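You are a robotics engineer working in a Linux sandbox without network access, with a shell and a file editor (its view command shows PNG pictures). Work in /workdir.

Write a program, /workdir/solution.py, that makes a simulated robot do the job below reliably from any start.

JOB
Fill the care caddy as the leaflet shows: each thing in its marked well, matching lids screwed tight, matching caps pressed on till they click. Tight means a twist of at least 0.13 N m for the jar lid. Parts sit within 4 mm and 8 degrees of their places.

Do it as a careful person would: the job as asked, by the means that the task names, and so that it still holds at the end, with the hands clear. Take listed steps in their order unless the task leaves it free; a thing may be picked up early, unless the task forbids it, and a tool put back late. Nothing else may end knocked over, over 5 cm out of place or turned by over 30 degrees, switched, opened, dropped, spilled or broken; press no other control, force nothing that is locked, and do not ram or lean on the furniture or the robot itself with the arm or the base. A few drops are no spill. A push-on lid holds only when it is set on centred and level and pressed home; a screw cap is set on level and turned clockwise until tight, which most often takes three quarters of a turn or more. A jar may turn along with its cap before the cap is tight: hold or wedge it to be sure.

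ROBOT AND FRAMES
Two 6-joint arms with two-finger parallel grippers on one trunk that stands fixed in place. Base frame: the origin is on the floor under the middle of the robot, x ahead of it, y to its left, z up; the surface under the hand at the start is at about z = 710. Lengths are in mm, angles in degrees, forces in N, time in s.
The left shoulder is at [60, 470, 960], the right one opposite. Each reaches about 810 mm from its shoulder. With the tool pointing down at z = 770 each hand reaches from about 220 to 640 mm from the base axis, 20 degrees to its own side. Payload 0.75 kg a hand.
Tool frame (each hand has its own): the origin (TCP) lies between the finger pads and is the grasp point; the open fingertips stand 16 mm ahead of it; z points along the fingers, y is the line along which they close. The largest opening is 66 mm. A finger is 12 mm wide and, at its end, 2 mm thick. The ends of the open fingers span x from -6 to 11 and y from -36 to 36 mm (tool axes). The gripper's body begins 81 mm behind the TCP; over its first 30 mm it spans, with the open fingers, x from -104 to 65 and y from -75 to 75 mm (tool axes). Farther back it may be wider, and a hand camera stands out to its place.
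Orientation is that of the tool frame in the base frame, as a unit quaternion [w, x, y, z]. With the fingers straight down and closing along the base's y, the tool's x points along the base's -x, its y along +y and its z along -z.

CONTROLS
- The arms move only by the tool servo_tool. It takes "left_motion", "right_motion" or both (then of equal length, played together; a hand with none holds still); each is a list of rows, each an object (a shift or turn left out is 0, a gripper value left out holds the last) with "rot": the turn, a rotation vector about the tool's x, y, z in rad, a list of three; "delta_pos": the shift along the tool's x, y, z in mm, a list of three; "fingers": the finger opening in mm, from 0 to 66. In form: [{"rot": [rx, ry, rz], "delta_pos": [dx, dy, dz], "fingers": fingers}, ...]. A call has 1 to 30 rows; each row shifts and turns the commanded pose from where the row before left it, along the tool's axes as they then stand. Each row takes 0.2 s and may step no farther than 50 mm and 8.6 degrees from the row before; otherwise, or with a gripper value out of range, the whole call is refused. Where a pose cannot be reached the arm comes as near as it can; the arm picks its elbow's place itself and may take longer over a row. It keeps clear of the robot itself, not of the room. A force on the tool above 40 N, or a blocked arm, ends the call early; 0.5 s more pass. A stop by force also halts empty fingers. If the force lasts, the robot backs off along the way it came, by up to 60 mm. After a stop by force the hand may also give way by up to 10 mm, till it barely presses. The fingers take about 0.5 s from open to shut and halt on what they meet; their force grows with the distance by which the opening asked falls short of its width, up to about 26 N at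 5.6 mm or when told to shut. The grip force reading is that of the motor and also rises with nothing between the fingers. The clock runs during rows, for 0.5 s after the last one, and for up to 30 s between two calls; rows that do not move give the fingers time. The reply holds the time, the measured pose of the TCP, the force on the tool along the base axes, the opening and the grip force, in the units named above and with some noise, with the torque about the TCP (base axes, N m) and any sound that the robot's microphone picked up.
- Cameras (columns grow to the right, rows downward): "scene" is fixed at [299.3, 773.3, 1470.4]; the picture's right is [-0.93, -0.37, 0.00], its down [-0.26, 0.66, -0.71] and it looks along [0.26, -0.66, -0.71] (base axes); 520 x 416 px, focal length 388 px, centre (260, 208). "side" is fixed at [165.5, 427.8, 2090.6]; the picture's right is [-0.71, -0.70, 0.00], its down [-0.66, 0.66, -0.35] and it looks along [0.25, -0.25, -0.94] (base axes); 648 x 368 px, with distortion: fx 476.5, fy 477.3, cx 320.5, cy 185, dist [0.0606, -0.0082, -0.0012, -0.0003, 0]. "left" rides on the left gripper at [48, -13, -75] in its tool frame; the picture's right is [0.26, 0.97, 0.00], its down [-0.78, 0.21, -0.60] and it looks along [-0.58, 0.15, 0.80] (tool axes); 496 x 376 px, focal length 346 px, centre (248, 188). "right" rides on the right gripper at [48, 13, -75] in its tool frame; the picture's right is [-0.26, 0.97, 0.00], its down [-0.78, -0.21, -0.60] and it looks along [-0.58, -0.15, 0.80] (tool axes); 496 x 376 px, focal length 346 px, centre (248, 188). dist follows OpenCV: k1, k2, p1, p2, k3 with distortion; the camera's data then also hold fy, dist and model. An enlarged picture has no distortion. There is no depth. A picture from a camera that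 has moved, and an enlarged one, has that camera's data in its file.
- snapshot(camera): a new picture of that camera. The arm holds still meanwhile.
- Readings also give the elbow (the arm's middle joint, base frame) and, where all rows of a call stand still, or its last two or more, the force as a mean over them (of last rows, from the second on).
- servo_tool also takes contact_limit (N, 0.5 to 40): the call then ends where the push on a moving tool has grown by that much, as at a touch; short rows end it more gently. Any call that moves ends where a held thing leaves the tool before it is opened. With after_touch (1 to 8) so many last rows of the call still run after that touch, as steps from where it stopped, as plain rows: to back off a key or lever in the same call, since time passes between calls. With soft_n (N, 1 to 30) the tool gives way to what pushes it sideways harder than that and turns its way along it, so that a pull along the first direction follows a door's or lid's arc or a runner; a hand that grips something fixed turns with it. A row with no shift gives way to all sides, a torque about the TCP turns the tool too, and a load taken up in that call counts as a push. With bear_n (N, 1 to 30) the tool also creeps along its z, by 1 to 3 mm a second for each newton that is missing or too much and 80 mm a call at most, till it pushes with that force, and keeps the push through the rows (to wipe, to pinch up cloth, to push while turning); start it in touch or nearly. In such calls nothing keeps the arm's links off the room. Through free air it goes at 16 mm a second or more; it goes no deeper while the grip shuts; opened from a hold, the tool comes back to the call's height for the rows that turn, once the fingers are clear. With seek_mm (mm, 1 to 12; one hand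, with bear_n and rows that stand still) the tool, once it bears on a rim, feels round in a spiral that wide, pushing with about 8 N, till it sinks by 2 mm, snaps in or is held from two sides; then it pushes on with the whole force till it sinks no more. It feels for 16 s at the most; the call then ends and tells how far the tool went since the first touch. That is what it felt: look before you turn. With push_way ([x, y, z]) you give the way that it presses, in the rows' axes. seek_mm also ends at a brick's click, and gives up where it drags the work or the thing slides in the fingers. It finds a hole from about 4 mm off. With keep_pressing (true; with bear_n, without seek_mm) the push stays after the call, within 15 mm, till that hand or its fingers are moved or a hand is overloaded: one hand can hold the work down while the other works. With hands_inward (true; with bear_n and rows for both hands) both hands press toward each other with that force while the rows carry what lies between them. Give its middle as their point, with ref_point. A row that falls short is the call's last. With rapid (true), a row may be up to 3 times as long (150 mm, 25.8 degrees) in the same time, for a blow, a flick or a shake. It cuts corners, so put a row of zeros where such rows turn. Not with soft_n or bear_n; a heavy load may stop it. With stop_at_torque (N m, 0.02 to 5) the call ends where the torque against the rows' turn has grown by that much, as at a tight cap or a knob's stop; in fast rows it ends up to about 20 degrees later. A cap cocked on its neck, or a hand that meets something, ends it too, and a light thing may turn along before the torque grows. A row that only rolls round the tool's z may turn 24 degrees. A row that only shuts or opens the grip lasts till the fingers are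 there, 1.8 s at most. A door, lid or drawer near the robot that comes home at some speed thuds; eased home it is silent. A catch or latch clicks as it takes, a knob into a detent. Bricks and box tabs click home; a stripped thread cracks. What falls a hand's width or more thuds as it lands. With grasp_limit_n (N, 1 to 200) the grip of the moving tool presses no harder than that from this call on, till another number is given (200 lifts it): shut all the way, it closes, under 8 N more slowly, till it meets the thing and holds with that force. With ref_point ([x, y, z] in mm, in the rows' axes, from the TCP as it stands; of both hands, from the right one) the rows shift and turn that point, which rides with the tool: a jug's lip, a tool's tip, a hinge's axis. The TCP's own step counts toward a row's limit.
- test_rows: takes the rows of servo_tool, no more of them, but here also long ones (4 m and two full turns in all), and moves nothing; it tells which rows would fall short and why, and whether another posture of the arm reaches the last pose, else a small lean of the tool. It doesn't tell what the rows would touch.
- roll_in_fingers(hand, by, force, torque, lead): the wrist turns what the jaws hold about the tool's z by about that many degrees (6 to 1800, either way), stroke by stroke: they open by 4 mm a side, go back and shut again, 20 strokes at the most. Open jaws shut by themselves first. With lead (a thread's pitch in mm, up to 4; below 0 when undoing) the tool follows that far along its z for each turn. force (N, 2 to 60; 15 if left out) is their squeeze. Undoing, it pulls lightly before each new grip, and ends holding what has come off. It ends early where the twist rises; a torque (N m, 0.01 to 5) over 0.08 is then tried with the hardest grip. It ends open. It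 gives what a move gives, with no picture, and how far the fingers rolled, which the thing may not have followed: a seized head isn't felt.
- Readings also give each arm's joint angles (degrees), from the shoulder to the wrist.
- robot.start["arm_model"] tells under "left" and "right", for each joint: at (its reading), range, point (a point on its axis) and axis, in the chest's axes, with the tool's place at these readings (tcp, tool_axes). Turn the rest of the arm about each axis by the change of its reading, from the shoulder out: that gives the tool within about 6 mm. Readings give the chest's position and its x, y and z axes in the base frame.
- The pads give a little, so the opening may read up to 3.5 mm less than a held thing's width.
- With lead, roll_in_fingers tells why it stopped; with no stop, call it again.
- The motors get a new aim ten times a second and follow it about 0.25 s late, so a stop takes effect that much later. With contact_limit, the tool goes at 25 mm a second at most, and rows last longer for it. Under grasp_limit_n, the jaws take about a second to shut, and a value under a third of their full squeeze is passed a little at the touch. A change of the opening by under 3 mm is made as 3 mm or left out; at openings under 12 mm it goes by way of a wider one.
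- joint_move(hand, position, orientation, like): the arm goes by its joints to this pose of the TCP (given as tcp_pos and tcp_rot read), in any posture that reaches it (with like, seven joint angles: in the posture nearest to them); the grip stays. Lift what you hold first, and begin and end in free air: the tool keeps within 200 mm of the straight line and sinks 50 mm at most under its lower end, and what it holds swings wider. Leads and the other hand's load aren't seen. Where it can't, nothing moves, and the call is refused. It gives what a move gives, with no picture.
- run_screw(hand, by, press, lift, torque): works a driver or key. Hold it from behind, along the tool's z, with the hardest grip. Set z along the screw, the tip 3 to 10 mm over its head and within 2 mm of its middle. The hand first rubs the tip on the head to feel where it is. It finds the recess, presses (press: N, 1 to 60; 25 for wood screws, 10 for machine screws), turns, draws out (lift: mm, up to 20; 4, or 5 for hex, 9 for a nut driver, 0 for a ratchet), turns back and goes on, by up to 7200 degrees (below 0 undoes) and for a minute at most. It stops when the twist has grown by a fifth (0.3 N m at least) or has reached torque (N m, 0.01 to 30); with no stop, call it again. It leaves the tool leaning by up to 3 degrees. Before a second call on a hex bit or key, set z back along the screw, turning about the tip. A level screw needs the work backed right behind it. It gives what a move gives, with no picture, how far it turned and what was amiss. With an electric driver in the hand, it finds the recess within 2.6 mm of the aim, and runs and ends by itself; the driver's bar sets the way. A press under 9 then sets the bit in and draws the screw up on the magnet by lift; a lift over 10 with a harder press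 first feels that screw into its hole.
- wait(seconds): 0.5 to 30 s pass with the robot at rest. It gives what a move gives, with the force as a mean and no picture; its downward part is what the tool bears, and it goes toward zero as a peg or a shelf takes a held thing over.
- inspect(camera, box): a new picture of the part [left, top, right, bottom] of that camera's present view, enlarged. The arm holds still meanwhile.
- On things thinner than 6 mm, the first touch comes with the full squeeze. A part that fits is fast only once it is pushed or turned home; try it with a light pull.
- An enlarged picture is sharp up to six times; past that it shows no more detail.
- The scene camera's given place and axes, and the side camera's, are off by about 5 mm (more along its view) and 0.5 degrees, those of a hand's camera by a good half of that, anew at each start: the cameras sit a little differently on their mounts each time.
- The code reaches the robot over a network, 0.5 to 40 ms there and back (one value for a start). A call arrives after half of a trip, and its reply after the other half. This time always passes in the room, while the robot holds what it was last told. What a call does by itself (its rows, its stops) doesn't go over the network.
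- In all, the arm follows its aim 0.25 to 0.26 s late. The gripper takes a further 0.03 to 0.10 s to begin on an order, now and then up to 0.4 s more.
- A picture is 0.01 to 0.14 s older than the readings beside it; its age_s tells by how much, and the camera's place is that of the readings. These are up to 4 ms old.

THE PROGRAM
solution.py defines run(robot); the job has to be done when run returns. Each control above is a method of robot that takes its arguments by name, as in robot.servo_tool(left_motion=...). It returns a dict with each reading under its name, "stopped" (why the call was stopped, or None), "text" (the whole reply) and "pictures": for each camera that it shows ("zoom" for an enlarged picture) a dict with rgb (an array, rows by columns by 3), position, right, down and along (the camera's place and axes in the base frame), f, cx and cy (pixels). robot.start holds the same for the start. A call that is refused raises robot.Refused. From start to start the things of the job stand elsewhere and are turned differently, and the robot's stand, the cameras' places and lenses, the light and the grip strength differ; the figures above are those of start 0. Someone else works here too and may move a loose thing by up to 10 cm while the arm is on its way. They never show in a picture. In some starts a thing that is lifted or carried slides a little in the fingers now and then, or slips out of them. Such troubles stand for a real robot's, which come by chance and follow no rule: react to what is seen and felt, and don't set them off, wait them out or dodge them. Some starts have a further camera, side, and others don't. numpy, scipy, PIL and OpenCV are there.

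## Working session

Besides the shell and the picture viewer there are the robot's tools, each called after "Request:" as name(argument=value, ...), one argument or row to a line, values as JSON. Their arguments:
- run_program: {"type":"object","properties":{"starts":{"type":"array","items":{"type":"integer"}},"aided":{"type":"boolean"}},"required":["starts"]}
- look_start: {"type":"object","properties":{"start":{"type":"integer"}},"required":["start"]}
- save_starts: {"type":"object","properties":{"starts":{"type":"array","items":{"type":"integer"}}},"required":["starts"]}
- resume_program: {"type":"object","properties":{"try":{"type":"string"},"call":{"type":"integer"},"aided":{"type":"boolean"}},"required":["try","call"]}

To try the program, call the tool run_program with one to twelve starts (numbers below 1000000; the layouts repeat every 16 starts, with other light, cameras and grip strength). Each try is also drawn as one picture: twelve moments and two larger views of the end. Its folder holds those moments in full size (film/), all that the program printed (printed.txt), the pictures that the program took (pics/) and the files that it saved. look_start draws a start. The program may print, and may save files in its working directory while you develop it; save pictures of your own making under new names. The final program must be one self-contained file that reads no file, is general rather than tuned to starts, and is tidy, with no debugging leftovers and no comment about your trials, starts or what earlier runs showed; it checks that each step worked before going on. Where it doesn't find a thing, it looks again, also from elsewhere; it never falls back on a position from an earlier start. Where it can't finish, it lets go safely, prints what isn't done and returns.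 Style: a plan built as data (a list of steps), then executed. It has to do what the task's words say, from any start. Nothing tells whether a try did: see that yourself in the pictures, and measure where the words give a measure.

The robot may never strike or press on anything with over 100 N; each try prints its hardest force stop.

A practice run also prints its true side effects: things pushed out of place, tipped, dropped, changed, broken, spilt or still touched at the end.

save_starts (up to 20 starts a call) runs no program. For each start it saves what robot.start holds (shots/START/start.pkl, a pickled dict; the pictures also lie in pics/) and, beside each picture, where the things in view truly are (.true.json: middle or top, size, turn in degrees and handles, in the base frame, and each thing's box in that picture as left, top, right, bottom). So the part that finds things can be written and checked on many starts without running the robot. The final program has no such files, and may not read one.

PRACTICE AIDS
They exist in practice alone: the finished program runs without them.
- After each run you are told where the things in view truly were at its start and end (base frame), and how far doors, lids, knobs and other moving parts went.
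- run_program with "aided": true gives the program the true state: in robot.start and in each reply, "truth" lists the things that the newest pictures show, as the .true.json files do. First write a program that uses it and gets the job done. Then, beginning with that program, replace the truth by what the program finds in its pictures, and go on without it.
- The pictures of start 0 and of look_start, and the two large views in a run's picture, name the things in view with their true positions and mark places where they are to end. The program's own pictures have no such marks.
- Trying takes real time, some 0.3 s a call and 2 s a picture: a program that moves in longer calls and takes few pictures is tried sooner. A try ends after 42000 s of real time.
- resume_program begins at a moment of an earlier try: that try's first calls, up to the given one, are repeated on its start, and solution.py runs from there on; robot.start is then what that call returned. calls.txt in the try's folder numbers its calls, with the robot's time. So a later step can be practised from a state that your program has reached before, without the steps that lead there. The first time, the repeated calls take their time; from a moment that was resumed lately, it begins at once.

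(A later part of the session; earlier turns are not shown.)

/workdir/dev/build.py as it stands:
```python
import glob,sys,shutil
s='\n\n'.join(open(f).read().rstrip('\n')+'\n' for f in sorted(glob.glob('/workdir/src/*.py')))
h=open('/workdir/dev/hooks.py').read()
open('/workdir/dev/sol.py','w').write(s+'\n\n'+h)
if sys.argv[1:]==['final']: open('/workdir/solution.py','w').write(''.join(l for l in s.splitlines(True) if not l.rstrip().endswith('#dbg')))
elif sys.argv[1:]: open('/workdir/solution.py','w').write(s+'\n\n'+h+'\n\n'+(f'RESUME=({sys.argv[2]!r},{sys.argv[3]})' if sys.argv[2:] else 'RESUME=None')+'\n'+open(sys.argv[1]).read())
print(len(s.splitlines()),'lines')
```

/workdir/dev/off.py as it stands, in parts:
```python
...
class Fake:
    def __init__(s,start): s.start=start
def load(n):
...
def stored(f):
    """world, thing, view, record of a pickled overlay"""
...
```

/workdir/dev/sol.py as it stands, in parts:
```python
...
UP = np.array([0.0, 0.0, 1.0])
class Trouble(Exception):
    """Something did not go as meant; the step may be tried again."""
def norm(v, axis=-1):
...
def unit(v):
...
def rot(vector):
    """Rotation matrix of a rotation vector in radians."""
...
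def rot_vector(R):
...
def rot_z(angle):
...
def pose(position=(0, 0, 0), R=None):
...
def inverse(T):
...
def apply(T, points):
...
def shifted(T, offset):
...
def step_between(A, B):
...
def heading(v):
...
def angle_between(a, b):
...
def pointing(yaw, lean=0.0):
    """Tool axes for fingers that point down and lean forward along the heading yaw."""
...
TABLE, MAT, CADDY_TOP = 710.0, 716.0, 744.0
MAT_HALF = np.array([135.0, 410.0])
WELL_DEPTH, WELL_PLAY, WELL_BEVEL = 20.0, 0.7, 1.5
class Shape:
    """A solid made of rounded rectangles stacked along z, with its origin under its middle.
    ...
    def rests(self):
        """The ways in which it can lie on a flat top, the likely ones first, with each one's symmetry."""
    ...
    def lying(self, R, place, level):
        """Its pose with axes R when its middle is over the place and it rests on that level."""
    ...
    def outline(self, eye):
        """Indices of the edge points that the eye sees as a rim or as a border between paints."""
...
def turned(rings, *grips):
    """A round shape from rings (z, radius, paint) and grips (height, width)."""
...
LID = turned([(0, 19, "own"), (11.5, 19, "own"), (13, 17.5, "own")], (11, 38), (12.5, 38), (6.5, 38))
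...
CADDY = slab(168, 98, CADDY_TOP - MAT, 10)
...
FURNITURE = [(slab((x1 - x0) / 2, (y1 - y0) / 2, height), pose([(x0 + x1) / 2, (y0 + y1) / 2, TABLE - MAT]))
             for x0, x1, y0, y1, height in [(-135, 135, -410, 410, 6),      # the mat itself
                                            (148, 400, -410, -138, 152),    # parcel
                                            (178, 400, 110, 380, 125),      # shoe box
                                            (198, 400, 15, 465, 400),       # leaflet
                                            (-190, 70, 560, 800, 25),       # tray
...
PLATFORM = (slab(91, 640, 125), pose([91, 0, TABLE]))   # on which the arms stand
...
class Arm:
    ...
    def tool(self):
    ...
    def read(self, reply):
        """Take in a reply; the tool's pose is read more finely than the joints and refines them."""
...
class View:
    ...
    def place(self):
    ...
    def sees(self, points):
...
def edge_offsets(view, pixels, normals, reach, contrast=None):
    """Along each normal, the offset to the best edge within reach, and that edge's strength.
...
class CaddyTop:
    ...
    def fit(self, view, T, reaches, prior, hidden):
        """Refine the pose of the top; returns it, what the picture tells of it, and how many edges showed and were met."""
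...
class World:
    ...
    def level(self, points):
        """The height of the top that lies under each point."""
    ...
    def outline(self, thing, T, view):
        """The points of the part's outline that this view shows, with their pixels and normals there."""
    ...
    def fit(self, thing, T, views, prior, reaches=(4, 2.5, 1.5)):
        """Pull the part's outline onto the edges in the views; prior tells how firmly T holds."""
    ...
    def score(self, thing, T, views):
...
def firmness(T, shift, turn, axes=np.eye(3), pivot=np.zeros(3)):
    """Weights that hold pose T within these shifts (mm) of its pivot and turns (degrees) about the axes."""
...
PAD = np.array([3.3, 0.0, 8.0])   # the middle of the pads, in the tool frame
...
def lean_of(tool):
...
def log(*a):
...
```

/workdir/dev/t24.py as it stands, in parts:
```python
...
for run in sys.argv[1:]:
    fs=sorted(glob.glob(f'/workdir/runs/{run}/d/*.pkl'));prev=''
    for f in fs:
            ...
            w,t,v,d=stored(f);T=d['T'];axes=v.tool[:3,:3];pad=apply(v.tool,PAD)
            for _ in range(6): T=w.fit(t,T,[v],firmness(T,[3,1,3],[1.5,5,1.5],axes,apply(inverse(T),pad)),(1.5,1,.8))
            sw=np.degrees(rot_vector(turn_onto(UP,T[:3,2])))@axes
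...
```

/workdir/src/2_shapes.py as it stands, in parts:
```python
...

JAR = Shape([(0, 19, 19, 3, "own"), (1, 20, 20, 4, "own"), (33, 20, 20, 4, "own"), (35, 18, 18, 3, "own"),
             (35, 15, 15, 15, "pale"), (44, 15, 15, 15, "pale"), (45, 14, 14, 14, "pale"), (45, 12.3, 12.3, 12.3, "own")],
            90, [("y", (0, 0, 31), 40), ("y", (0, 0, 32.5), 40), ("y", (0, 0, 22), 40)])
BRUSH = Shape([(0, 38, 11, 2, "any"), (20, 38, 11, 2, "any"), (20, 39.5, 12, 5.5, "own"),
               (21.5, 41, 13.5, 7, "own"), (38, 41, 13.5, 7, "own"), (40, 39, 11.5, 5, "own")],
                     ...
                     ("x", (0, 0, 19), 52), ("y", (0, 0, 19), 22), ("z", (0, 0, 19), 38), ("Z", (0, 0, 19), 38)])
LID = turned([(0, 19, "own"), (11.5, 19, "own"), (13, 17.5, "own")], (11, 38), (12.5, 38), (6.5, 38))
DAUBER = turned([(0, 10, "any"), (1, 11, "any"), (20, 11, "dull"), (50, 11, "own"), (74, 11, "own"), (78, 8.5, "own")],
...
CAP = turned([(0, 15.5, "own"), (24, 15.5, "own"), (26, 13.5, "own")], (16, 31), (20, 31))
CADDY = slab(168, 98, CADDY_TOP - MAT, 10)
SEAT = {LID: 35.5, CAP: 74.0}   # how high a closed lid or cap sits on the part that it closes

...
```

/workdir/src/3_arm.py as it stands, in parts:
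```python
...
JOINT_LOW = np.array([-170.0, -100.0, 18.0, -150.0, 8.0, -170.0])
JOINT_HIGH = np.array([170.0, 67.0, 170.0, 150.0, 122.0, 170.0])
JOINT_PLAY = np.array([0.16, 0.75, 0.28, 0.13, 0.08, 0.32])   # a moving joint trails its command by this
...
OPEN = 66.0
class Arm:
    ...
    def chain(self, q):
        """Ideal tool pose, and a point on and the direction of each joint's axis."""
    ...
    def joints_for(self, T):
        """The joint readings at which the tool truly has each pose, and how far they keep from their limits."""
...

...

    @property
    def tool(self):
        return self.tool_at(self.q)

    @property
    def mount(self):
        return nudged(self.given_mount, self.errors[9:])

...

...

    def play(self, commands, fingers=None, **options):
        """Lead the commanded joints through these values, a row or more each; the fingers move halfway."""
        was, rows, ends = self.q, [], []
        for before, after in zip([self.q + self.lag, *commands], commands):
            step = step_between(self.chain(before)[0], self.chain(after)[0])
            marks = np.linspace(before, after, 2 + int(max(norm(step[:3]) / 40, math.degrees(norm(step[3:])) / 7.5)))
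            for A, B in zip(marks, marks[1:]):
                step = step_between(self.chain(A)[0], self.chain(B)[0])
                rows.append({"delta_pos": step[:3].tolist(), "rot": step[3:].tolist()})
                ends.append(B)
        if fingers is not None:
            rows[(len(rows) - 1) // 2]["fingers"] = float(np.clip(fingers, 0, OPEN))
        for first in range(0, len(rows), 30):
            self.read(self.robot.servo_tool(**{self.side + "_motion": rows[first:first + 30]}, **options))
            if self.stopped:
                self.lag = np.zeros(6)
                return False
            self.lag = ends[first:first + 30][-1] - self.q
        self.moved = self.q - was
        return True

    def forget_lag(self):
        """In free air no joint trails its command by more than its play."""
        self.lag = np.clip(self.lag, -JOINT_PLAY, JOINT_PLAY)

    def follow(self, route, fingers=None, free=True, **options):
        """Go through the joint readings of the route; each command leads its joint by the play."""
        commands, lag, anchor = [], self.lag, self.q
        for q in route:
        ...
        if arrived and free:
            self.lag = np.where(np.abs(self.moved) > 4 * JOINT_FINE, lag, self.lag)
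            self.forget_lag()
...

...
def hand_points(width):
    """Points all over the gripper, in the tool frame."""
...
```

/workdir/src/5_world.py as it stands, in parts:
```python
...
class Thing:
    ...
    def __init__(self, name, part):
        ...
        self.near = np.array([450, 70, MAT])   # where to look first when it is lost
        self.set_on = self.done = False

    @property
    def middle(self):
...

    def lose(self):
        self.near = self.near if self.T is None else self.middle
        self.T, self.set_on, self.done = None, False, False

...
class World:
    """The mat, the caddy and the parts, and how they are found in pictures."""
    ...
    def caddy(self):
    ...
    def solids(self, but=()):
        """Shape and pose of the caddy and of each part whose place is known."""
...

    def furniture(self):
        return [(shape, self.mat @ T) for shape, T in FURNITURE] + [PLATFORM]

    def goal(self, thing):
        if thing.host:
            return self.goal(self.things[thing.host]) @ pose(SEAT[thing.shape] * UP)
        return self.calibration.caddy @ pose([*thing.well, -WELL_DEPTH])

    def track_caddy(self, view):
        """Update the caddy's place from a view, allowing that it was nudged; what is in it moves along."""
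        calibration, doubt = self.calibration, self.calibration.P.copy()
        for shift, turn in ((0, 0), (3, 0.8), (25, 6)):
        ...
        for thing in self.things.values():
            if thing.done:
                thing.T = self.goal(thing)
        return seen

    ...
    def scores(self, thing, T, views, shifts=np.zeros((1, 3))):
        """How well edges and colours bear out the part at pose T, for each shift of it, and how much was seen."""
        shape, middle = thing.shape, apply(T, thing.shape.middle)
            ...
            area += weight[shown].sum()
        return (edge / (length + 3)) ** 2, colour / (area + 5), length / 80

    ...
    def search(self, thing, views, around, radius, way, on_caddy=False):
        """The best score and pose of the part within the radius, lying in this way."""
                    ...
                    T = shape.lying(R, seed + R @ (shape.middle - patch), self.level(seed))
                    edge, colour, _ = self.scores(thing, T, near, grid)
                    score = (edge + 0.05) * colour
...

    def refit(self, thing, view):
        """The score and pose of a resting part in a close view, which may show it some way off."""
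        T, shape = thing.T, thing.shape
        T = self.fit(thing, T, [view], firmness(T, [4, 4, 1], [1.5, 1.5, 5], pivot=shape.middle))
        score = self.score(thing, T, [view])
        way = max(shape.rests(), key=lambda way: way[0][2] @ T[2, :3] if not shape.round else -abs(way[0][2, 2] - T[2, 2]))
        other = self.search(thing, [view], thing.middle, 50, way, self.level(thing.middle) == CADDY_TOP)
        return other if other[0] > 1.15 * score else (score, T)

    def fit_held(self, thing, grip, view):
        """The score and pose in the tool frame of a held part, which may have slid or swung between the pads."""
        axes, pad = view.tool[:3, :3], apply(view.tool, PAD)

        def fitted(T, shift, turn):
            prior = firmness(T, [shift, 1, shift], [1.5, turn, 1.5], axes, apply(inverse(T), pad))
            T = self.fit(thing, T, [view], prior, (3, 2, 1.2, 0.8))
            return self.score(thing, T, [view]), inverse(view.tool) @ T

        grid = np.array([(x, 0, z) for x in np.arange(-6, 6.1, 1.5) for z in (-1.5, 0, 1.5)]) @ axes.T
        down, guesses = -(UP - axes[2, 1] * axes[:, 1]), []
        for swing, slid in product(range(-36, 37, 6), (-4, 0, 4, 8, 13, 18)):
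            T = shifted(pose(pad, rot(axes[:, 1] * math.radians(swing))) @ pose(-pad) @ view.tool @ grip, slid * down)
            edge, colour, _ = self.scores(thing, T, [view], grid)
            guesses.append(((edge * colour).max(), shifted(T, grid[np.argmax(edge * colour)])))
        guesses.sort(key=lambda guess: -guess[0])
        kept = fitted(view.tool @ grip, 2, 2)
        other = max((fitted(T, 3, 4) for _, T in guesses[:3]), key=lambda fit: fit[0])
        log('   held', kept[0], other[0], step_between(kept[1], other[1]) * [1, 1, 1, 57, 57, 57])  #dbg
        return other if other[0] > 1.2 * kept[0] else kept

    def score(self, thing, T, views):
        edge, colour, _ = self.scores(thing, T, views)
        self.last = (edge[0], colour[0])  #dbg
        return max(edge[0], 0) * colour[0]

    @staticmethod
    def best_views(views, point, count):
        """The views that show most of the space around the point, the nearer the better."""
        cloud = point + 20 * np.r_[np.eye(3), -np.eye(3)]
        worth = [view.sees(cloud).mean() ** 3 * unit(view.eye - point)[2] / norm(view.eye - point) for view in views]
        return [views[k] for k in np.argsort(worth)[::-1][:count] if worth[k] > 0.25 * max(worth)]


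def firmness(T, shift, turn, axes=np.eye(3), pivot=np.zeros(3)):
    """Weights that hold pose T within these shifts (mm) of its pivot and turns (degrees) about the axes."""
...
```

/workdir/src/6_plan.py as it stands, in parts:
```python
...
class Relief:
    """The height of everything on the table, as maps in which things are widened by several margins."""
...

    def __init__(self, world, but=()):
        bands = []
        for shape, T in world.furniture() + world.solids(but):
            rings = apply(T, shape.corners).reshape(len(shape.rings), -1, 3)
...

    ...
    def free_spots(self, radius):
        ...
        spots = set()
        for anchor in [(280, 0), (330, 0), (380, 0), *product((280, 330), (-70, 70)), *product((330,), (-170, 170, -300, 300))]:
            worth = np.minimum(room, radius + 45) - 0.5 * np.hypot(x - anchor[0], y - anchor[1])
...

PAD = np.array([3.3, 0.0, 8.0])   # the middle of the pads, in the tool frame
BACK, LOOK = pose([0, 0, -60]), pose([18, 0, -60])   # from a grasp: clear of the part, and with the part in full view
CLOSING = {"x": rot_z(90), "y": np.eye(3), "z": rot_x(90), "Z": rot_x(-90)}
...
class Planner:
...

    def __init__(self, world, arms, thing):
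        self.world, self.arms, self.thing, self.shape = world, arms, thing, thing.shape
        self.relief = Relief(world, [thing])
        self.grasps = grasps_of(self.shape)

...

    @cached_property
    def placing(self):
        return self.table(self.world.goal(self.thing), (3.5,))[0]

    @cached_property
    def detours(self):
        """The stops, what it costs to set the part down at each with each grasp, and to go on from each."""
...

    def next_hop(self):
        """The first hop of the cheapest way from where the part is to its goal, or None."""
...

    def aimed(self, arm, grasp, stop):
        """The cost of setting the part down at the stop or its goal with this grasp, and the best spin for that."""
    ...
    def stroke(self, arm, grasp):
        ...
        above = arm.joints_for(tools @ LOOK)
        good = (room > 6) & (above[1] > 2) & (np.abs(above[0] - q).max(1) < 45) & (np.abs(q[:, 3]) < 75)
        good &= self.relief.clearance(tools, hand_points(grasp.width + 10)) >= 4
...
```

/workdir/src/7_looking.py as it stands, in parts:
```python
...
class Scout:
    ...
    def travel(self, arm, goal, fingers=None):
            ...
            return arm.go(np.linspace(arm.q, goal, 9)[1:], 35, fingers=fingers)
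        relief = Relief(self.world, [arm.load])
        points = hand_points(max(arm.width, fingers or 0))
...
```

View /workdir/v/m.png

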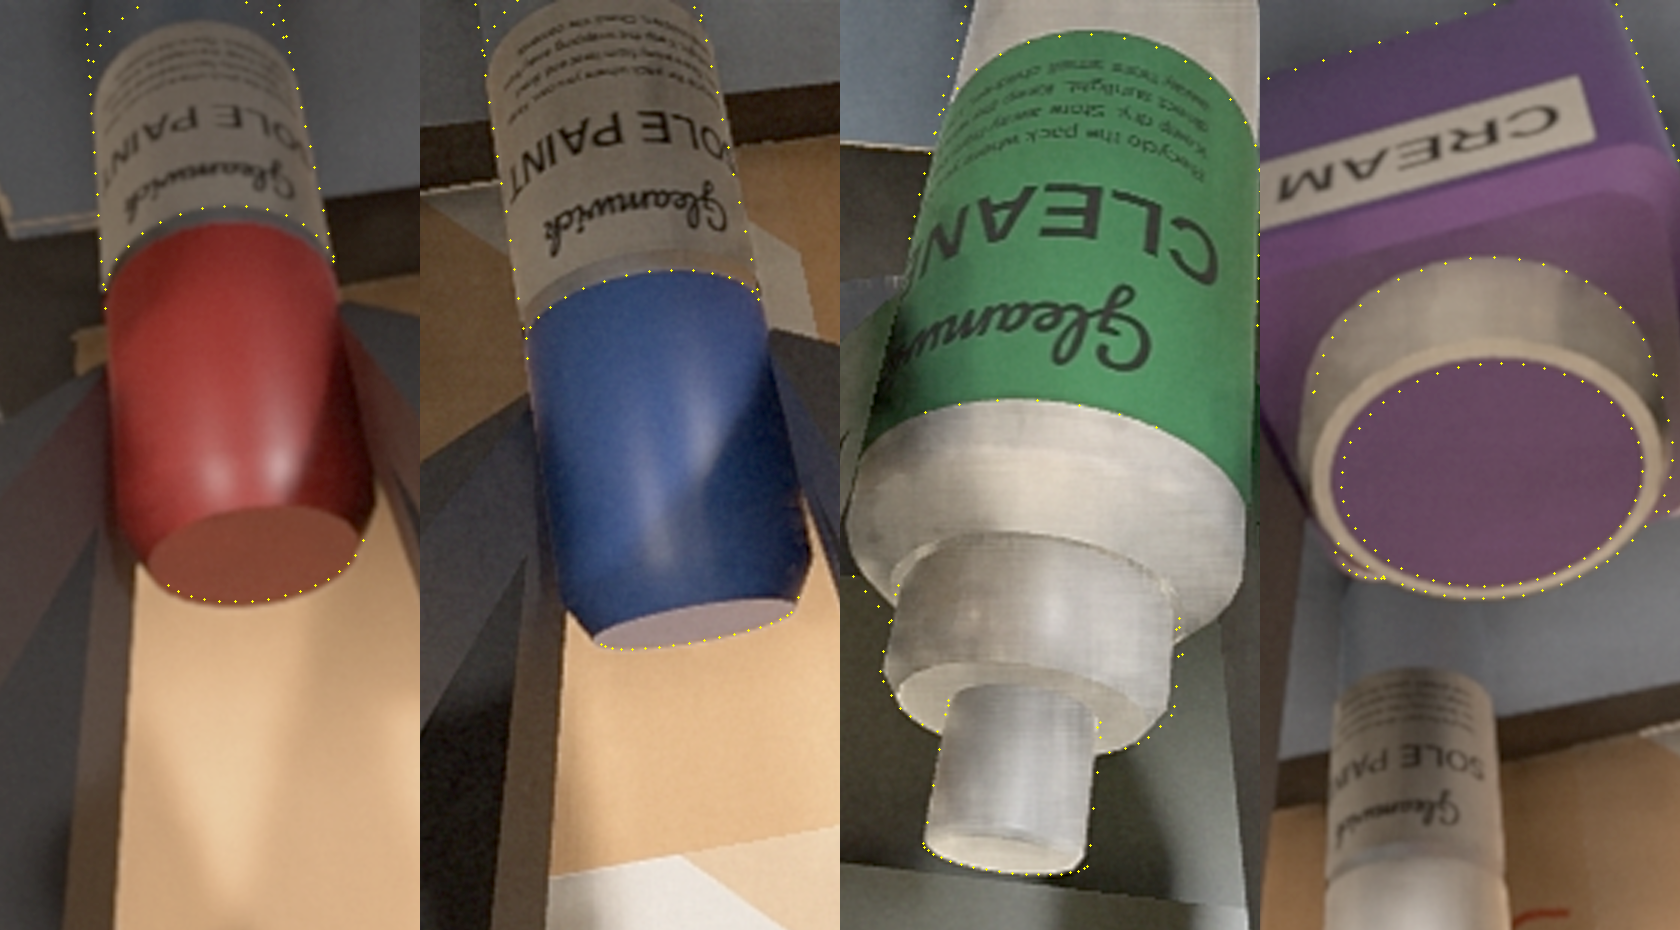

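```bash
cd /workdir/dev && cat > t26.py <<'E'
from off import *
import sol;sol.log=lambda *a:None
kind=sys.argv[1]
def dauber(p): return turned([(0,p['r']-1,"any"),(1,p['r'],"any"),(p['l0'],p['r'],"dull"),(p['l1'],p['r'],"any"),(p['c'],p['r'],"own"),(p['c'],p['rc'],"own"),(p['ch'],p['rc'],"own"),(78,p['rt'],"own")])
def bottle(p): return turned([(0,16,"pale"),(1,17,"pale"),(p['l0'],17,"own"),(p['l1'],17,"pale"),(p['s0'],17,"pale"),(p['s1'],p['sr'],"pale"),(p['s1'],p['nr'],"pale"),(p['n0'],p['nr'],"pale"),(p['n1'],p['nt'],"pale"),(p['n1'],p['pr'],"pale"),(93,p['pr'],"pale"),(94,p['pt'],"pale")])
def jar(p): return Shape([(0,p['f'],p['f'],p['c']-1,"own"),(p['fz'],20,20,p['c'],"own"),(p['s0'],20,20,p['c'],"own"),(p['s1'],p['sr'],p['sr'],p['c']-1,"own"),(p['s1'],*[p['nr']]*3,"pale"),(p['n0'],*[p['nr']]*3,"pale"),(p['h'],*[p['nt']]*3,"pale"),(p['h'],*[p['ir']]*3,"own")],90)
def lid(p): return turned([(0,p['r'],"own"),(p['c'],p['r'],"own"),(p['h'],p['rt'],"own")])
def cap(p): return lid(p)
P={'dauber':dict(r=11,l0=22,l1=47.5,c=50,rc=11.2,ch=74,rt=8.5),'bottle':dict(l0=25,l1=66,s0=71,s1=74,sr=14,nr=11.2,n0=81.5,n1=83,nt=10,pr=6,pt=5.5),
   'jar':dict(f=19,fz=1,c=4,s0=33,s1=35,sr=18,nr=15,n0=44,h=45,nt=14,ir=12.6),'lid':dict(r=19,c=11.5,h=13,rt=17.5),'cap':dict(r=15.5,c=24,h=26,rt=13.5)}[kind]
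make=globals()[kind];data=[]
for run in ('019_start0','019_start3','019_start5','019_start2'):
    prev=''
    for f in sorted(glob.glob(f'/workdir/runs/{run}/d/*.pkl')):
        tag=f.split('_')[-1][:-4];d=pickle.load(open(f,'rb'))
        if d['name'].endswith(kind) and (tag=='check' or tag=='grip' and prev=='check') and angle_between(d['T'][:3,2],UP)<(1.5 if tag=='check' else 7) and 'black' not in d['name']:
            w,t,v,d=stored(f);m=apply(d['T'],t.shape.middle)
            if abs(np.abs(apply(inverse(w.mat),m)[:2])-MAT_HALF).min()>25 and w.score(t,d['T'],[v])>.15:
                data.append([w,t,v,pose([*m[:2],w.level(m)],rot_z(heading(d['T'][:3,0])))])
        prev=tag
data=data[:44];print(len(data))
def value(p,keep=False):
    S=make(p);tot=[]
    for row in data:
        w,t,v,T=row;t.shape=S;T0=pose([*T[:2,3],w.level(T[:3,3])],rot_z(heading(T[:3,0])))
        T=w.fit(t,T0,[v],firmness(T0,[3,3,.4],[.2,.2,3]),(2,1,.6) if keep else (1,.6))
        if keep: row[3]=T
        _,L,px,n=w.outline(t,T,v);o,s=edge_offsets(v,px,n,3)
        tot.append(np.sum(L*s/(s+.02)*np.exp(-.5*(o/1.0)**2))/L.sum())
    return np.mean(tot)
for step in (1,.6,.35,.2):
    best=value(P,True);best=value(P)
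    for k in P:
        for sg in (1,-1):
            moved=False
            for _ in range(5):
                q=dict(P);q[k]=round(P[k]+sg*step*(1 if P[k]>20 or k in('l0','c') else .5),2);x=value(q)
                if x<=best+2e-4: break
                best,P,moved=x,q,True
            if moved: break
    print(step,round(best,4),P,flush=True)
E
(OMP_NUM_THREADS=1 python3 t26.py dauber; OMP_NUM_THREADS=1 python3 t26.py jar) > ../v/a.txt 2>&1 & (OMP_NUM_THREADS=1 python3 t26.py bottle;OMP_NUM_THREADS=1 python3 t26.py lid;OMP_NUM_THREADS=1 python3 t26.py cap) > ../v/b.txt 2>&1; wait; cat ../v/a.txt ../v/b.txt
```

```text
21
1 0.611 {'r': 11, 'l0': 22, 'l1': 47.5, 'c': 50, 'rc': 11.2, 'ch': 74, 'rt': 9.0}
0.6 0.6234 {'r': 11.3, 'l0': 21.4, 'l1': 48.1, 'c': 50, 'rc': 11.2, 'ch': 74, 'rt': 8.7}
0.35 0.6435 {'r': 11.12, 'l0': 21.75, 'l1': 47.75, 'c': 50, 'rc': 11.2, 'ch': 74, 'rt': 8.7}
0.2 0.6453 {'r': 11.12, 'l0': 21.75, 'l1': 47.95, 'c': 50, 'rc': 11.2, 'ch': 74, 'rt': 8.7}
42
1 0.7491 {'f': 19, 'fz': 1, 'c': 5, 's0': 34, 's1': 35, 'sr': 18, 'nr': 15.5, 'n0': 43, 'h': 45, 'nt': 14, 'ir': 13.1}
0.6 0.7704 {'f': 19, 'fz': 1, 'c': 4.4, 's0': 34, 's1': 35.6, 'sr': 18, 'nr': 15.5, 'n0': 43.6, 'h': 45, 'nt': 14, 'ir': 13.1}
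0.35 0.7854 {'f': 19, 'fz': 1, 'c': 4.75, 's0': 34, 's1': 35.6, 'sr': 18, 'nr': 15.5, 'n0': 43.6, 'h': 45, 'nt': 14, 'ir': 12.92}
0.2 0.7895 {'f': 19, 'fz': 1.3, 'c': 4.95, 's0': 34, 's1': 35.8, 'sr': 18, 'nr': 15.5, 'n0': 43.6, 'h': 45.2, 'nt': 14.1, 'ir': 12.92}
17
1 0.6933 {'l0': 24, 'l1': 66, 's0': 69, 's1': 73, 'sr': 14.5, 'nr': 11.2, 'n0': 81.5, 'n1': 83, 'nt': 10, 'pr': 6, 'pt': 5.5}
0.6 0.7106 {'l0': 24, 'l1': 65.4, 's0': 69.6, 's1': 72.4, 'sr': 14.2, 'nr': 11.2, 'n0': 80.9, 'n1': 83, 'nt': 9.7, 'pr': 6, 'pt': 5.2}
0.35 0.7353 {'l0': 22.95, 'l1': 65.4, 's0': 69.6, 's1': 72.4, 'sr': 14.2, 'nr': 11.38, 'n0': 80.9, 'n1': 83, 'nt': 9.7, 'pr': 6, 'pt': 5.03}
0.2 0.7409 {'l0': 22.95, 'l1': 65.2, 's0': 69.4, 's1': 72.4, 'sr': 14.2, 'nr': 11.28, 'n0': 80.9, 'n1': 83, 'nt': 9.7, 'pr': 5.9, 'pt': 5.03}
28
1 0.701 {'r': 19.5, 'c': 11.5, 'h': 14.0, 'rt': 17.5}
0.6 0.7521 {'r': 19.2, 'c': 12.1, 'h': 14.3, 'rt': 17.5}
0.35 0.7534 {'r': 19.2, 'c': 12.1, 'h': 14.12, 'rt': 17.68}
0.2 0.7544 {'r': 19.2, 'c': 12.1, 'h': 14.02, 'rt': 17.88}
18
1 0.8082 {'r': 15.5, 'c': 24, 'h': 26, 'rt': 13.0}
0.6 0.8081 {'r': 15.5, 'c': 24, 'h': 26, 'rt': 13.0}
0.35 0.8089 {'r': 15.5, 'c': 24, 'h': 26, 'rt': 12.82}
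0.2 0.8115 {'r': 15.6, 'c': 24, 'h': 26, 'rt': 12.82}
```

```bash
cd /workdir && python3 - <<'E'
import re
p='src/2_shapes.py';s=open(p).read()
a=s.index('JAR = Shape');b=s.index('BRUSH = Shape')
s=s[:a]+'''JAR = Shape([(0, 19, 19, 4, "own"), (1.2, 20, 20, 5, "own"), (34, 20, 20, 5, "own"), (36, 18, 18, 4, "own"),
             (36, 15.5, 15.5, 15.5, "pale"), (43.6, 15.5, 15.5, 15.5, "pale"), (45, 14, 14, 14, "pale"), (45, 13, 13, 13, "own")],
            90, [("y", (0, 0, 31), 40), ("y", (0, 0, 33), 40), ("y", (0, 0, 22), 40)])
'''+s[b:]
a=s.index('LID = turned');b=s.index('CADDY = slab')
s=s[:a]+'''LID = turned([(0, 19.1, "own"), (12.1, 19.1, "own"), (14, 17.7, "own")], (11, 38), (12.5, 38), (7, 38))
DAUBER = turned([(0, 10, "any"), (1, 11.1, "any"), (21.8, 11.1, "dull"), (48, 11.1, "any"), (50, 11.2, "own"),
                 (74, 11.2, "own"), (78, 8.7, "own")], (62, 22), (69, 22))
BOTTLE = turned([(0, 16, "pale"), (1, 17, "pale"), (23, 17, "own"), (65.2, 17, "pale"), (69.4, 17, "pale"), (72.4, 14.2, "pale"),
                 (72.4, 11.3, "pale"), (81, 11.3, "pale"), (83, 9.7, "pale"), (83, 5.9, "pale"), (93, 5.9, "pale"), (94, 5, "pale")],
                (54, 34), (63, 34))
CAP = turned([(0, 15.5, "own"), (24, 15.5, "own"), (26, 12.9, "own")], (16, 31), (20, 31))
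'''+s[b:]
s=s.replace('LID: 35.5','LID: 36.0')
open(p,'w').write(s)
E
python3 dev/build.py && cd dev && sed -i "s/(1.5,1,.8))/(2,1.2,.8))/" t24.py && python3 t24.py 019_start0 019_start3 019_start5 019_start2 | awk '{k=$1; a[k]=a[k] sprintf(" %s:%s/%s",$5,$8,$12)} END{for(k in a) print k,a[k]}'
```

```text
1840 lines
jar  11:0.3/715.6 6:-0.4/710.5 11:0.1/714.8 6:-0.1/711.0 -25:0.2/710.4 -14:0.1/716.1 6:-0.1/710.8 -35:0.4/716.5 -2:-14.5/713.3 11:0.1/715.9 1:0.4/710.7 6:-0.2/715.9 6:-0.1/710.5 23:-6.2/714.4 11:-0.7/715.6 11:-0.1/709.5 11:-0.1/715.4 11:-0.1/709.4 26:-0.0/715.7 6:-0.0/709.9
eraser  8:-7.6/711.4 5:-1.3/714.7 6:-1.6/708.1 -29:1.5/714.6
cap  10:-0.9/716.3 15:-0.2/716.1 25:0.1/716.2 15:0.7/715.5 25:0.6/715.9 34:0.4/715.9 10:-0.5/716.4 15:-0.1/716.3 25:0.4/716.2 10:-1.7/716.4 5:-0.1/716.0 15:-0.4/716.5
lid  -5:-1.3/710.8 0:-0.9/716.3 6:-1.2/710.6 16:0.8/715.9 -30:1.9/709.0 11:1.3/718.2 6:-0.6/716.2 5:-1.4/711.2 0:-0.3/716.2 5:-0.7/711.4 16:0.9/716.3 0:-0.4/709.9 6:-0.2/716.3 5:-0.3/709.6 -5:10.6/714.0 6:-0.2/709.7
dauber  41:2.3/715.5 31:1.4/715.3 26:-3.9/717.0 20:0.5/710.3 36:0.9/717.6 31:2.9/717.1 24:-4.0/719.1 20:-0.2/717.3 40:1.2/716.2 36:1.1/715.9 26:-0.4/715.9 26:-0.3/716.2 16:-0.9/716.2 22:-0.3/710.0 31:1.5/715.4 26:-0.1/710.3 50:1.4/715.2 41:0.9/716.4
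brush  5:-1.0/715.7 -20:-0.8/709.6 -6:10.8/717.8 21:-1.0/711.1 10:-0.5/715.5 -35:5.5/713.5 0:0.1/709.8 15:0.4/709.1 5:-0.3/715.7 -15:-5.4/713.2 -5:-0.1/713.5 20:-0.1/709.8 0:-0.3/715.4 1:3.8/712.6 -26:1.5/714.3
bottle  15:-0.4/715.8 24:0.3/715.9 29:0.4/715.5 15:0.1/715.2 -30:0.4/715.5 44:1.0/715.6 26:0.1/715.7 25:0.1/715.6 -10:89.8/679.4 -41:90.9/679.1 15:0.2/715.9 21:-0.0/716.1 15:-0.2/715.8
```

```bash
cd /workdir/dev && cat > t27.py <<'E'
from off import *
import sol;sol.log=lambda *a:None
for run in sys.argv[2:]:
    fs=sorted(glob.glob(f'/workdir/runs/{run}/d/*.pkl'));prev=''
    for f in fs:
        tag=f.split('_')[-1][:-4]
        if tag=='grip' and sys.argv[1] in pickle.load(open(f,'rb'))['name']:
            w,t,v,d=stored(f);axes=v.tool[:3,:3];pad=apply(v.tool,PAD)
            if prev=='check':
                T=d['T'];m=apply(T,t.shape.middle);T=t.shape.lying(rot_z(heading(T[:3,0])),m,w.level(m));T=w.fit(t,T,[v],firmness(T,[3,3,.5],[.2,.2,3]),(3,2,1.2,.8));ref=inverse(v.tool)@T
                print('\n',run[-2:],os.path.basename(f)[:4],t.name[:5],round(float(lean_of(v.tool))),end=' ')
            T=v.tool@ref
            T=w.fit(t,T,[v],firmness(T,[2,1,2],[1.5,2,1.5],axes,apply(inverse(T),pad)),(2,1.2,.8))
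            g=inverse(v.tool)@T
            print((g-ref)[:3,3].round(1),'%.1f'%np.degrees(rot_vector(g[:3,:3]@ref[:3,:3].T))[1],end=' |')
        prev=tag
E
python3 t27.py dauber 019_start0 019_start3 019_start5 019_start2 | cut -c1-330
```

```text
 t0 0822 white 41 [ 0.4 -0.4  0.1] 0.7 |[ 0.8 -0.3 -0.3] 1.0 |[-0.1  0.3  0.4] 0.0 |[-0.3  0.6  0.6] -0.2 |[-0.5  0.6  0.8] -0.4 |[-1.2  1.1  1.2] -1.0 |[-1.2  1.   1.2] -0.9 |[-1.7  1.   1.4] -1.3 |[-1.7  1.   1.5] -1.3 |[-1.8  1.   1.5] -1.4 |[-1.7  1.   1.4] -1.2 |[-1.7  0.9  1.4] -1.2 |[-1.6  0.9  1.2] -1.2 |
 t0 1049 black 31 [0.2 0.4 0.5] 0.4 |[ 0.5  0.4 -0. ] 0.5 |
 t0 1081 red d 26 [ 0.2  0.2 -0.4] 0.1 |[-0.4  0.1 -0.4] -0.5 |
 t0 1113 blue  20 [ 0.4 -0.5 -0.4] 0.5 |[ 0.2 -0.4 -0.3] 0.3 |
 t3 0844 white 40 [ 0.4 -0.1 -0.4] 0.5 |[ 0.6  0.1 -0.7] 0.6 |
 t3 0876 black 36 [ 0.4 -0.1 -0.2] 0.5 |[ 0.1  0.  -0. ] 0.1 |
 t3 0907 red d 26 [-0.2 -0.3  0.2] -0.3 |[-0.2 -0.2  0.1] -0.2 |
 t3 0938 blue  26 [-0.1  0.1 -0. ] -0.2 |[-0.1  0.2 -0.1] -0.2 |
 t5 0795 white 16 [-0.4 -0.1  0. ] -0.6 |[-0.3 -0.1  0. ] -0.4 |
 t5 0822 white 22 [-0.2 -0.3  0.1] -0.2 |[-0.2 -0.3  0. ] -0.3 |
 t5 0855 black 31 [-0.2 -0.2  0.6] -0.0 |[-0.2 -0.2  0.5] -0.1 |
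 t5 0882 black 26 [ 0.1 -0.4 -0.2] -0.0 |[ 0.  -0.3 -0.1] -0.0 |
 t5 0918 red d 50 [0.3 0.  0.4] 0.6 |[ 0.7  0.  -0.1] 1.0 |
 t5 0954 blue  41 [ 0.1  0.3 -0.2] 0.0 |[ 0.1  0.3 -0.3] -0.1 |
 t2 0983 white 36 [ 0.3  0.1 -0.8] 0.2 |[ 0.5  0.3 -1.1] 0.3 |
 t2 1017 black 31 [ 0.4 -0.1 -1. ] 0.1 |[ 0.4  0.1 -1.2] 0.0 |
 t2 1050 red d 24 [-0.5 -0.2  0.7] -0.5 |[-0.2 -0.2  0.2] -0.2 |
 t2 1093 blue  20 [ 0.3 -0.  -1.1] 0.1 |[ 0.3  0.1 -1.3] -0.0 |
```

```bash
cd /workdir && cp -r src /tmp/src_019 && python3 - <<'E'
def sub(p,a,b,n=1):
    s=open(p).read();assert s.count(a)>=1,(p,a);open(p,'w').write(s.replace(a,b) if n==0 else s.replace(a,b,n))
def between(p,a,b,new):
    s=open(p).read();i=s.index(a);j=s.index(b,i) if b else len(s);open(p,'w').write(s[:i]+new+s[j:])
A='src/3_arm.py';W='src/5_world.py';P='src/6_plan.py';L='src/7_looking.py'
sub(A,'[170.0, 67.0,','[170.0, 68.5,')
between(A,'    def play(','    def forget_lag','''    def play(self, commands, fingers=None, **options):
        """Lead the commanded joints through these values, a row or more each; the fingers move halfway."""
        rows, ends = [], []
        for before, after in zip([self.q + self.lag, *commands], commands):
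            step = step_between(self.chain(before)[0], self.chain(after)[0])
            marks = np.linspace(before, after, 2 + int(max(norm(step[:3]) / 40, math.degrees(norm(step[3:])) / 7.5)))
            for A, B in zip(marks, marks[1:]):
                step = step_between(self.chain(A)[0], self.chain(B)[0])
                rows.append({"delta_pos": step[:3].tolist(), "rot": step[3:].tolist()})
                ends.append(B)
        if fingers is not None:
            rows[(len(rows) - 1) // 2]["fingers"] = float(np.clip(fingers, 0, OPEN))
        for first in range(0, len(rows), 30):
            try:
                self.read(self.robot.servo_tool(**{self.side + "_motion": rows[first:first + 30]}, **options))
            except self.robot.Refused as refusal:
                raise Trouble(f"a move was refused: {refusal}") from refusal
            if self.stopped:
                self.lag = np.zeros(6)
                return False
            self.lag = ends[first:first + 30][-1] - self.q
        return True

''')
sub(A,'commands, lag, anchor = [], self.lag, self.q','commands, lag, anchor, start = [], self.lag, self.q, self.q')
sub(A,'np.abs(self.moved)','np.abs(self.q - start)')
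sub(W,'''    def furniture(self):
        return [(shape, self.mat @ T) for shape, T in FURNITURE] + [PLATFORM]
''','''    def furniture(self):
        return [(shape, self.mat @ T) for shape, T in FURNITURE] + [PLATFORM]

    def filled(self, things):
        """Shape and pose of the caddy and of these parts at their goals."""
        return [(CADDY, self.caddy), *((thing.shape, self.goal(thing)) for thing in things)]

    def loose(self):
        """The parts that are known to stand about."""
        return [thing for thing in self.things.values() if thing.T is not None and not thing.placed]
''')
sub(W,'''        self.set_on = self.done = False
''','''        self.placed = self.done = False   # at its goal; and also screwed, pressed or pushed home
''')
sub(W,'self.T, self.set_on, self.done = None','self.T, self.placed, self.done = None')
sub(W,'''            if thing.done:
                thing.T = self.goal(thing)''','''            if thing.placed:
                thing.T = self.goal(thing)''')
between(W,'    def refit(','    def score(','''    def refit(self, thing, view):
        """The pose of a resting part in a close view, which may show it some way off."""
        T, shape = thing.T, thing.shape
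        T = self.fit(thing, T, [view], firmness(T, [4, 4, 1], [thing.tilt_doubt] * 2 + [5], pivot=shape.middle))
        way = max(shape.rests(), key=lambda way: way[0][2] @ T[2, :3] if not shape.round else -abs(way[0][2, 2] - T[2, 2]))
        score, other = self.search(thing, [view], thing.middle, 50, way, self.level(thing.middle) == CADDY_TOP)
        return other if score > 1.15 * self.score(thing, T, [view]) + 0.02 else T

    def fit_held(self, thing, T, view, shift, swing):
        """The pose of a held part, within that shift and that swing about the pads from T."""
        prior = firmness(T, [shift, 1, shift], [1.5, swing, 1.5], view.tool[:3, :3], apply(inverse(T) @ view.tool, PAD))
        return self.fit(thing, T, [view], prior, (3, 2, 1.2, 0.8))

    def search_held(self, thing, T, view):
        """The pose of a held part, which may have slid or swung far between the pads."""
        axes, pad = view.tool[:3, :3], apply(view.tool, PAD)
        grid = np.array([(x, 0, z) for x in np.arange(-6, 6.1, 1.5) for z in (-1.5, 0, 1.5)]) @ axes.T
        down, guesses = -(UP - axes[2, 1] * axes[:, 1]), []
        for swing, slid in product(range(-36, 37, 6), (-4, 0, 4, 8, 13, 18)):
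            S = shifted(pose(pad, rot(axes[:, 1] * math.radians(swing))) @ pose(-pad) @ T, slid * down)
            edge, colour = self.scores(thing, S, [view], grid)
            guesses.append((likely(edge, colour).max(), shifted(S, grid[likely(edge, colour).argmax()])))
        guesses.sort(key=lambda guess: -guess[0])
        fits = [self.fit_held(thing, T, view, 2, 2), *(self.fit_held(thing, S, view, 3, 4) for _, S in guesses[:3])]
        worth = [self.shows(thing, S, [view]) for S in fits] * np.array([1.2, 1, 1, 1])
        log('   held', worth)  #dbg
        return fits[worth.argmax()]

''')
between(W,'    def score(','    @staticmethod','''    def score(self, thing, T, views):
        edge, colour = self.scores(thing, T, views)
        return edge[0] * colour[0]

    def shows(self, thing, T, views):
        """How well close views bear out the part at pose T."""
        edge, colour = self.scores(thing, T, views)
        self.last = (edge[0], colour[0])  #dbg
        return likely(edge[0], colour[0])

''')
sub(W,', for each shift of it, and how much was seen."""',', for each shift of it."""')
sub(W,'colour / (area + 5), length / 80','colour / (area + 5)')
sub(W,'edge, colour, _ = self.scores(thing, T, near, grid)','edge, colour = self.scores(thing, T, near, grid)')
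sub(W,'''def firmness(''','''def likely(edge, colour):
    """The score in a close view, where glare, shade and exposure may change a colour beyond recognition."""
    return edge * (0.35 + 0.65 * colour)


def firmness(''')
sub(W,'''    def lose(self):''','''    @property
    def tilt_doubt(self):
        """How well its tilt is known: one that rests flat has an axis upright, or lies on its round side."""
        rise = np.abs(self.T[2, :3])
        return 0.3 if rise.max() > 0.9995 or (self.shape.round and rise[2] < 0.03) else 2.0

    def lose(self):''')
sub(P,'''    def __init__(self, world, but=()):
        bands = []
        for shape, T in world.furniture() + world.solids(but):''','''    def __init__(self, solids):
        bands = []
        for shape, T in solids:''')
sub(P,'*product((330,), (-170, 170, -300, 300))]','*product((330,), (-170, 170, -300, 300, 420))]')
sub(P,'''    def __init__(self, world, arms, thing):
        self.world, self.arms, self.thing, self.shape = world, arms, thing, thing.shape
        self.relief = Relief(world, [thing])
''','''    def __init__(self, world, arms, thing, solids=None):
        self.world, self.arms, self.thing, self.shape = world, arms, thing, thing.shape
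        self.relief = Relief(world.furniture() + (solids or world.solids([thing])))
''')
sub(P,'''    @cached_property
    def placing(self):''','''    @cached_property
    def picking(self):
        return self.table(self.thing.T, (10, 6, 3.5))

    @cached_property
    def placing(self):''')
between(P,'    def next_hop(','    def aimed(','''    def cheapest(self, targets, costs):
        """The best hop to one of the targets, given the costs from there on for each grasp; or None."""
        picking, spins, openings = self.picking
        total = picking + np.array(costs)
        if np.isinf(total.min()):
            return None
        target, k = np.unravel_index(total.argmin(), total.shape)
        arm, grasp = self.arms[k // len(self.grasps)], self.grasps[k % len(self.grasps)]
        self.total = total.min()  #dbg
        return Hop(arm, grasp, self.shape.spins[spins[k]], openings[k], targets[target])

    def next_hop(self):
        """The first hop of the cheapest way from where the part is to its goal, or None."""
        if (self.picking[0] + self.placing).min() < 2 * self.HOP_COST:
            return self.cheapest([None], [self.placing])
        stops, there, remaining = self.detours
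        return self.cheapest([None, *stops], [self.placing, *(there + remaining[:, None])])

    def hop_aside(self):
        """The best hop to a spot where the part is in nobody's way, or None."""
        stops, there, remaining = self.detours
        places = np.array(stops)[:, :2, 3]
        extra = np.minimum(remaining, 20) + 8 * np.exp(-((places[:, 1] - self.world.caddy[1, 3]) / 200) ** 2)
        extra[norm(places - self.thing.middle[:2]) < 100] = np.inf
        return self.cheapest(stops, there + extra[:, None])

''')
sub(P,'good = (room > 6)','good = (room > 3)')
open(P,'a').write('''
    def best_push(self):
        """The arm and tool pose with which the fingertips best press on the top of the part at its goal."""
        k, goal = self.placing.argmin(), self.world.goal(self.thing)
        if np.isinf(self.placing[k]):
            raise Trouble("no hand can press on it")
        arm, grasp = self.arms[k // len(self.grasps)], self.grasps[k % len(self.grasps)]
        R = (goal @ self.aimed(arm, grasp, None)[1] @ grasp.tool)[:3, :3]
        tip = TIPS[np.argmin(TIPS @ R[2])]
        return arm, pose(apply(goal, self.shape.height * UP) - R @ tip, R), tip


def best_hook(world, arms, way):
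    """The arm and tool pose with which shut fingers best draw the caddy that way by an empty well."""
    relief, options = Relief(world.furniture() + world.solids([CADDY])), []
    for thing, arm, lean in product(world.things.values(), arms, (0, 10, 20)):
        if thing.well and not thing.placed and thing.shape.half[1] > 13:
            tip = apply(world.goal(thing), (WELL_DEPTH - 10) * UP)
            R = pointing(heading(tip - arm.shoulder), lean)
            tool = pose(tip - R @ TIPS.mean(0), R)
            path = np.array([shifted(tool, share * way + rise * UP) for share in (0, 0.5, 1) for rise in (0, 45)])
            if arm.joints_for(path)[1].min() > 4 and relief.clearance(path, hand_points(0)).min() >= 7:
                options.append((abs(np.cross(tip - world.caddy[:3, 3], unit(way))[2]) + lean / 2, arm, tool))
    if not options:
        raise Trouble("no hand can draw the caddy")
    return min(options, key=lambda option: option[0])[1:]
''')
sub(P,'''BACK, LOOK =''','''TIPS = np.array([[-1.5, 0, 16], [9, 0, 16]])   # the corners of the fingertips
BACK, LOOK =''')
sub(L,'Relief(self.world, [arm.load])','Relief(self.world.furniture() + self.world.solids([arm.load]))')
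E
python3 dev/build.py && cd dev && cat > t28.py <<'E'
from off import *
for n in map(int,sys.argv[1:]):
    r,arms,cal,views=load(n);w=World(cal);F,w.mat=pickle.load(open(f'found{n}.pkl','rb'))
    for k,T in F.items(): w.things[k].T=T
    things=list(w.things.values());t0=time.time()
    ps=[Planner(w,arms,t,w.filled(things[:k])) for k,t in enumerate(things)]
    print(n,cal.place.round(),'place',' '.join('%.0f'%p.placing.min() for p in ps),'| pick',' '.join('%.0f'%p.picking[0].min()+('(%.0f)'%Planner(w,arms,p.thing).picking[0].min() if p.picking[0].min()>4 else '') for p in ps),'%.0fs'%(time.time()-t0))
E
OMP_NUM_THREADS=1 python3 t28.py 0 1 2 3 4 5 6 7 > ../v/a.txt & OMP_NUM_THREADS=1 python3 t28.py 8 9 10 11 12 13 14 15 > ../v/b.txt; wait; cat ../v/a.txt ../v/b.txt
```

```text
1907 lines
0 [515.  44. -91.] place 1 2 2 1 2 2 2 3 2 2 3 2 2 2 2 2 3 2 2 2 | pick 1 1 1 1 1 1 1 1 1 1 1 1 1 0 1 1 1 1 1 1 9s
1 [459. -17. 175.] place inf 3 2 5 2 2 5 2 2 2 1 1 1 1 2 2 2 2 2 1 | pick 1 1 1 1 1 1 1 1 1 1 1 1 1 1 1 1 0 1 1 1 9s
2 [518.   6. -89.] place 2 2 2 1 2 2 2 3 2 2 2 2 2 2 2 2 4 2 2 2 | pick 1 1 1 1 2 1 1 1 1 1 1 1 1 1 1 0 1 1 1 1 9s
3 [514.  46. -90.] place 1 2 2 1 2 2 2 3 2 2 3 2 2 2 2 2 3 2 2 2 | pick 1 1 1 1 1 1 1 1 1 1 1 1 1 1 1 1 1 1 1 1 8s
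4 [525. 148. -90.] place 1 1 2 1 1 1 2 2 3 2 2 3 5 3 2 2 2 1 2 2 | pick 1 1 1 1 1 0 1 1 1 1 1 2 1 1 1 1 1 1 1 1 8s
5 [521. 150. -90.] place 1 1 2 1 1 1 2 2 3 2 2 3 4 3 2 2 2 1 2 2 | pick 1 1 1 1 1 1 1 1 1 0 1 2 1 1 1 1 1 1 1 1 8s
6 [516.   3. -89.] place 2 2 2 1 2 2 2 3 2 2 2 2 2 2 2 2 4 2 2 2 | pick 1 1 1 0 1 1 1 1 0 1 1 1 1 1 1 0 1 1 1 1 8s
7 [508.   1. -90.] place 2 2 2 1 2 2 2 3 2 2 2 2 2 2 2 2 4 2 2 2 | pick 1 1 1 1 1 1 1 1 1 1 1 1 0 1 1 inf(4) 1 1 0 1 8s
8 [517.  51. -90.] place 1 2 2 1 2 2 2 3 2 2 3 2 2 2 2 2 3 2 2 2 | pick 1 1 1 1 1 1 1 1 1 1 1 1 1 1 0 1 1 1 1 1 8s
9 [492. 140. -88.] place 1 1 2 1 1 1 2 2 2 2 2 2 3 2 1 2 2 1 1 2 | pick 1 1 2 2 1 1 0 1 1 1 1 1 1 2 0 1 1 1 1 inf(2) 8s
10 [515.  -1. -90.] place 2 2 2 1 2 2 2 4 2 2 2 2 2 2 2 3 4 2 2 2 | pick 1 1 1 1 1 1 1 1 1 0 1 1 1 1 1 1 1 1 1 1 8s
11 [518.  56. -89.] place 1 2 2 1 2 2 2 3 3 2 3 3 2 2 2 2 3 2 2 2 | pick 1 1 1 1 1 1 0 0 2 1 1 1 1 1 1 1 1 1 0 1 8s
12 [512.  -1. -90.] place 2 2 2 1 2 2 2 3 2 2 2 2 2 2 2 2 4 2 2 2 | pick 1 1 1 1 1 1 1 1 1 1 1 1 1 1 1 1 0 1 1 1 9s
13 [568.  54. -89.] place 2 2 3 1 2 3 2 5 inf 2 5 4 3 3 2 3 4 2 2 3 | pick 1 1 1 1 0 1 1 0 1 1 1 1 1 1 1 1 1 1 1 1 7s
14 [511.  49. -90.] place 1 2 2 1 2 2 2 3 2 2 3 2 2 2 2 2 3 2 2 2 | pick 1 1 1 1 1 1 1 0 1 1 1 1 1 1 1 1 1 1 1 1 8s
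15 [464. -95.   4.] place 1 1 2 1 1 2 1 2 2 2 2 2 3 inf 1 1 2 1 1 2 | pick 1 1 1 0 1 0 1 1 1 1 1 1 1 1 1 1 1 1 1 1 9s
```

```bash
cd /workdir/dev && cat > t29.py <<'E'
from off import *
import sol;sol.log=lambda *a:None
from collections import defaultdict
out=defaultdict(list)
def test(w,t,v):
    goal=w.goal(t);rise=3.5*(t.shape is LID);T=shifted(goal,rise*UP)
    T=w.fit(t,T,[v],firmness(T,[2,2,1.5+rise],[2,2,2]));s=w.shows(t,T,[v]);return s,w.last[0],norm((T-goal)[:2,3]),(T-goal)[2,3]
for run in ('019_start0','019_start3','019_start5','019_start2'):
    for f in sorted(glob.glob(f'/workdir/runs/{run}/d/*_place.pkl')):
        w,t,v,d=stored(f);kind=t.name.split()[-1]
        out[kind+'+'].append(test(w,t,v))
        for o in w.things.values():
            if o.T is not None and norm((o.T-w.goal(o))[:3,3])>30 and (o.host==t.name or o.well and o.shape is t.shape and v.sees(apply(w.goal(o),o.shape.corners)).mean()>.8):
                out[o.name.split()[-1]+'-'].append(test(w,o,v))
for k in sorted(out):
    A=np.array(out[k]);print(k,len(A),'shows',np.percentile(A[:,0],[0,10,50,90,100]),'edge',np.percentile(A[:,1],[0,50,100]),'xy',np.percentile(A[:,2],[50,100]),'z',np.percentile(A[:,3],[0,50,100]))
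E
python3 t29.py
```

```text
bottle+ 12 shows [0.4  0.43 0.54 0.61 0.61] edge [0.52 0.72 0.76] xy [0.73 1.7 ] z [0.2  0.78 1.27]
bottle- 1 shows [0.04 0.04 0.04 0.04 0.04] edge [0.12 0.12 0.12] xy [2.65 2.65] z [-0.03 -0.03 -0.03]
brush+ 12 shows [0.44 0.48 0.58 0.72 0.72] edge [0.6  0.71 0.77] xy [0.74 3.11] z [-0.75  0.19  2.14]
brush- 9 shows [0.07 0.08 0.14 0.26 0.27] edge [0.2  0.38 0.57] xy [0.99 1.81] z [-2.34 -0.72 -0.24]
cap+ 12 shows [0.57 0.59 0.72 0.77 0.77] edge [0.76 0.81 0.86] xy [0.47 1.03] z [0.5  1.29 1.5 ]
cap- 12 shows [0.   0.01 0.02 0.06 0.13] edge [0.01 0.06 0.33] xy [1.85 2.44] z [-0.44  0.57  1.34]
dauber+ 16 shows [0.41 0.45 0.56 0.67 0.69] edge [0.6  0.73 0.78] xy [1.09 1.68] z [-0.26  0.89  1.45]
eraser+ 4 shows [0.52 0.55 0.62 0.63 0.63] edge [0.61 0.69 0.73] xy [0.54 0.87] z [-0.96 -0.59 -0.24]
jar+ 12 shows [0.6  0.61 0.65 0.68 0.68] edge [0.76 0.8  0.83] xy [0.71 0.97] z [-0.64  0.24  0.39]
jar- 1 shows [0.11 0.11 0.11 0.11 0.11] edge [0.25 0.25 0.25] xy [1.56 1.56] z [-0.78 -0.78 -0.78]
lid+ 57 shows [0.4  0.49 0.59 0.65 0.75] edge [0.45 0.62 0.78] xy [0.54 2.09] z [0.16 1.24 5.01]
lid- 12 shows [0.17 0.22 0.27 0.31 0.31] edge [0.26 0.35 0.43] xy [1.54 2.5 ] z [-0.38  3.28  5.32]
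```

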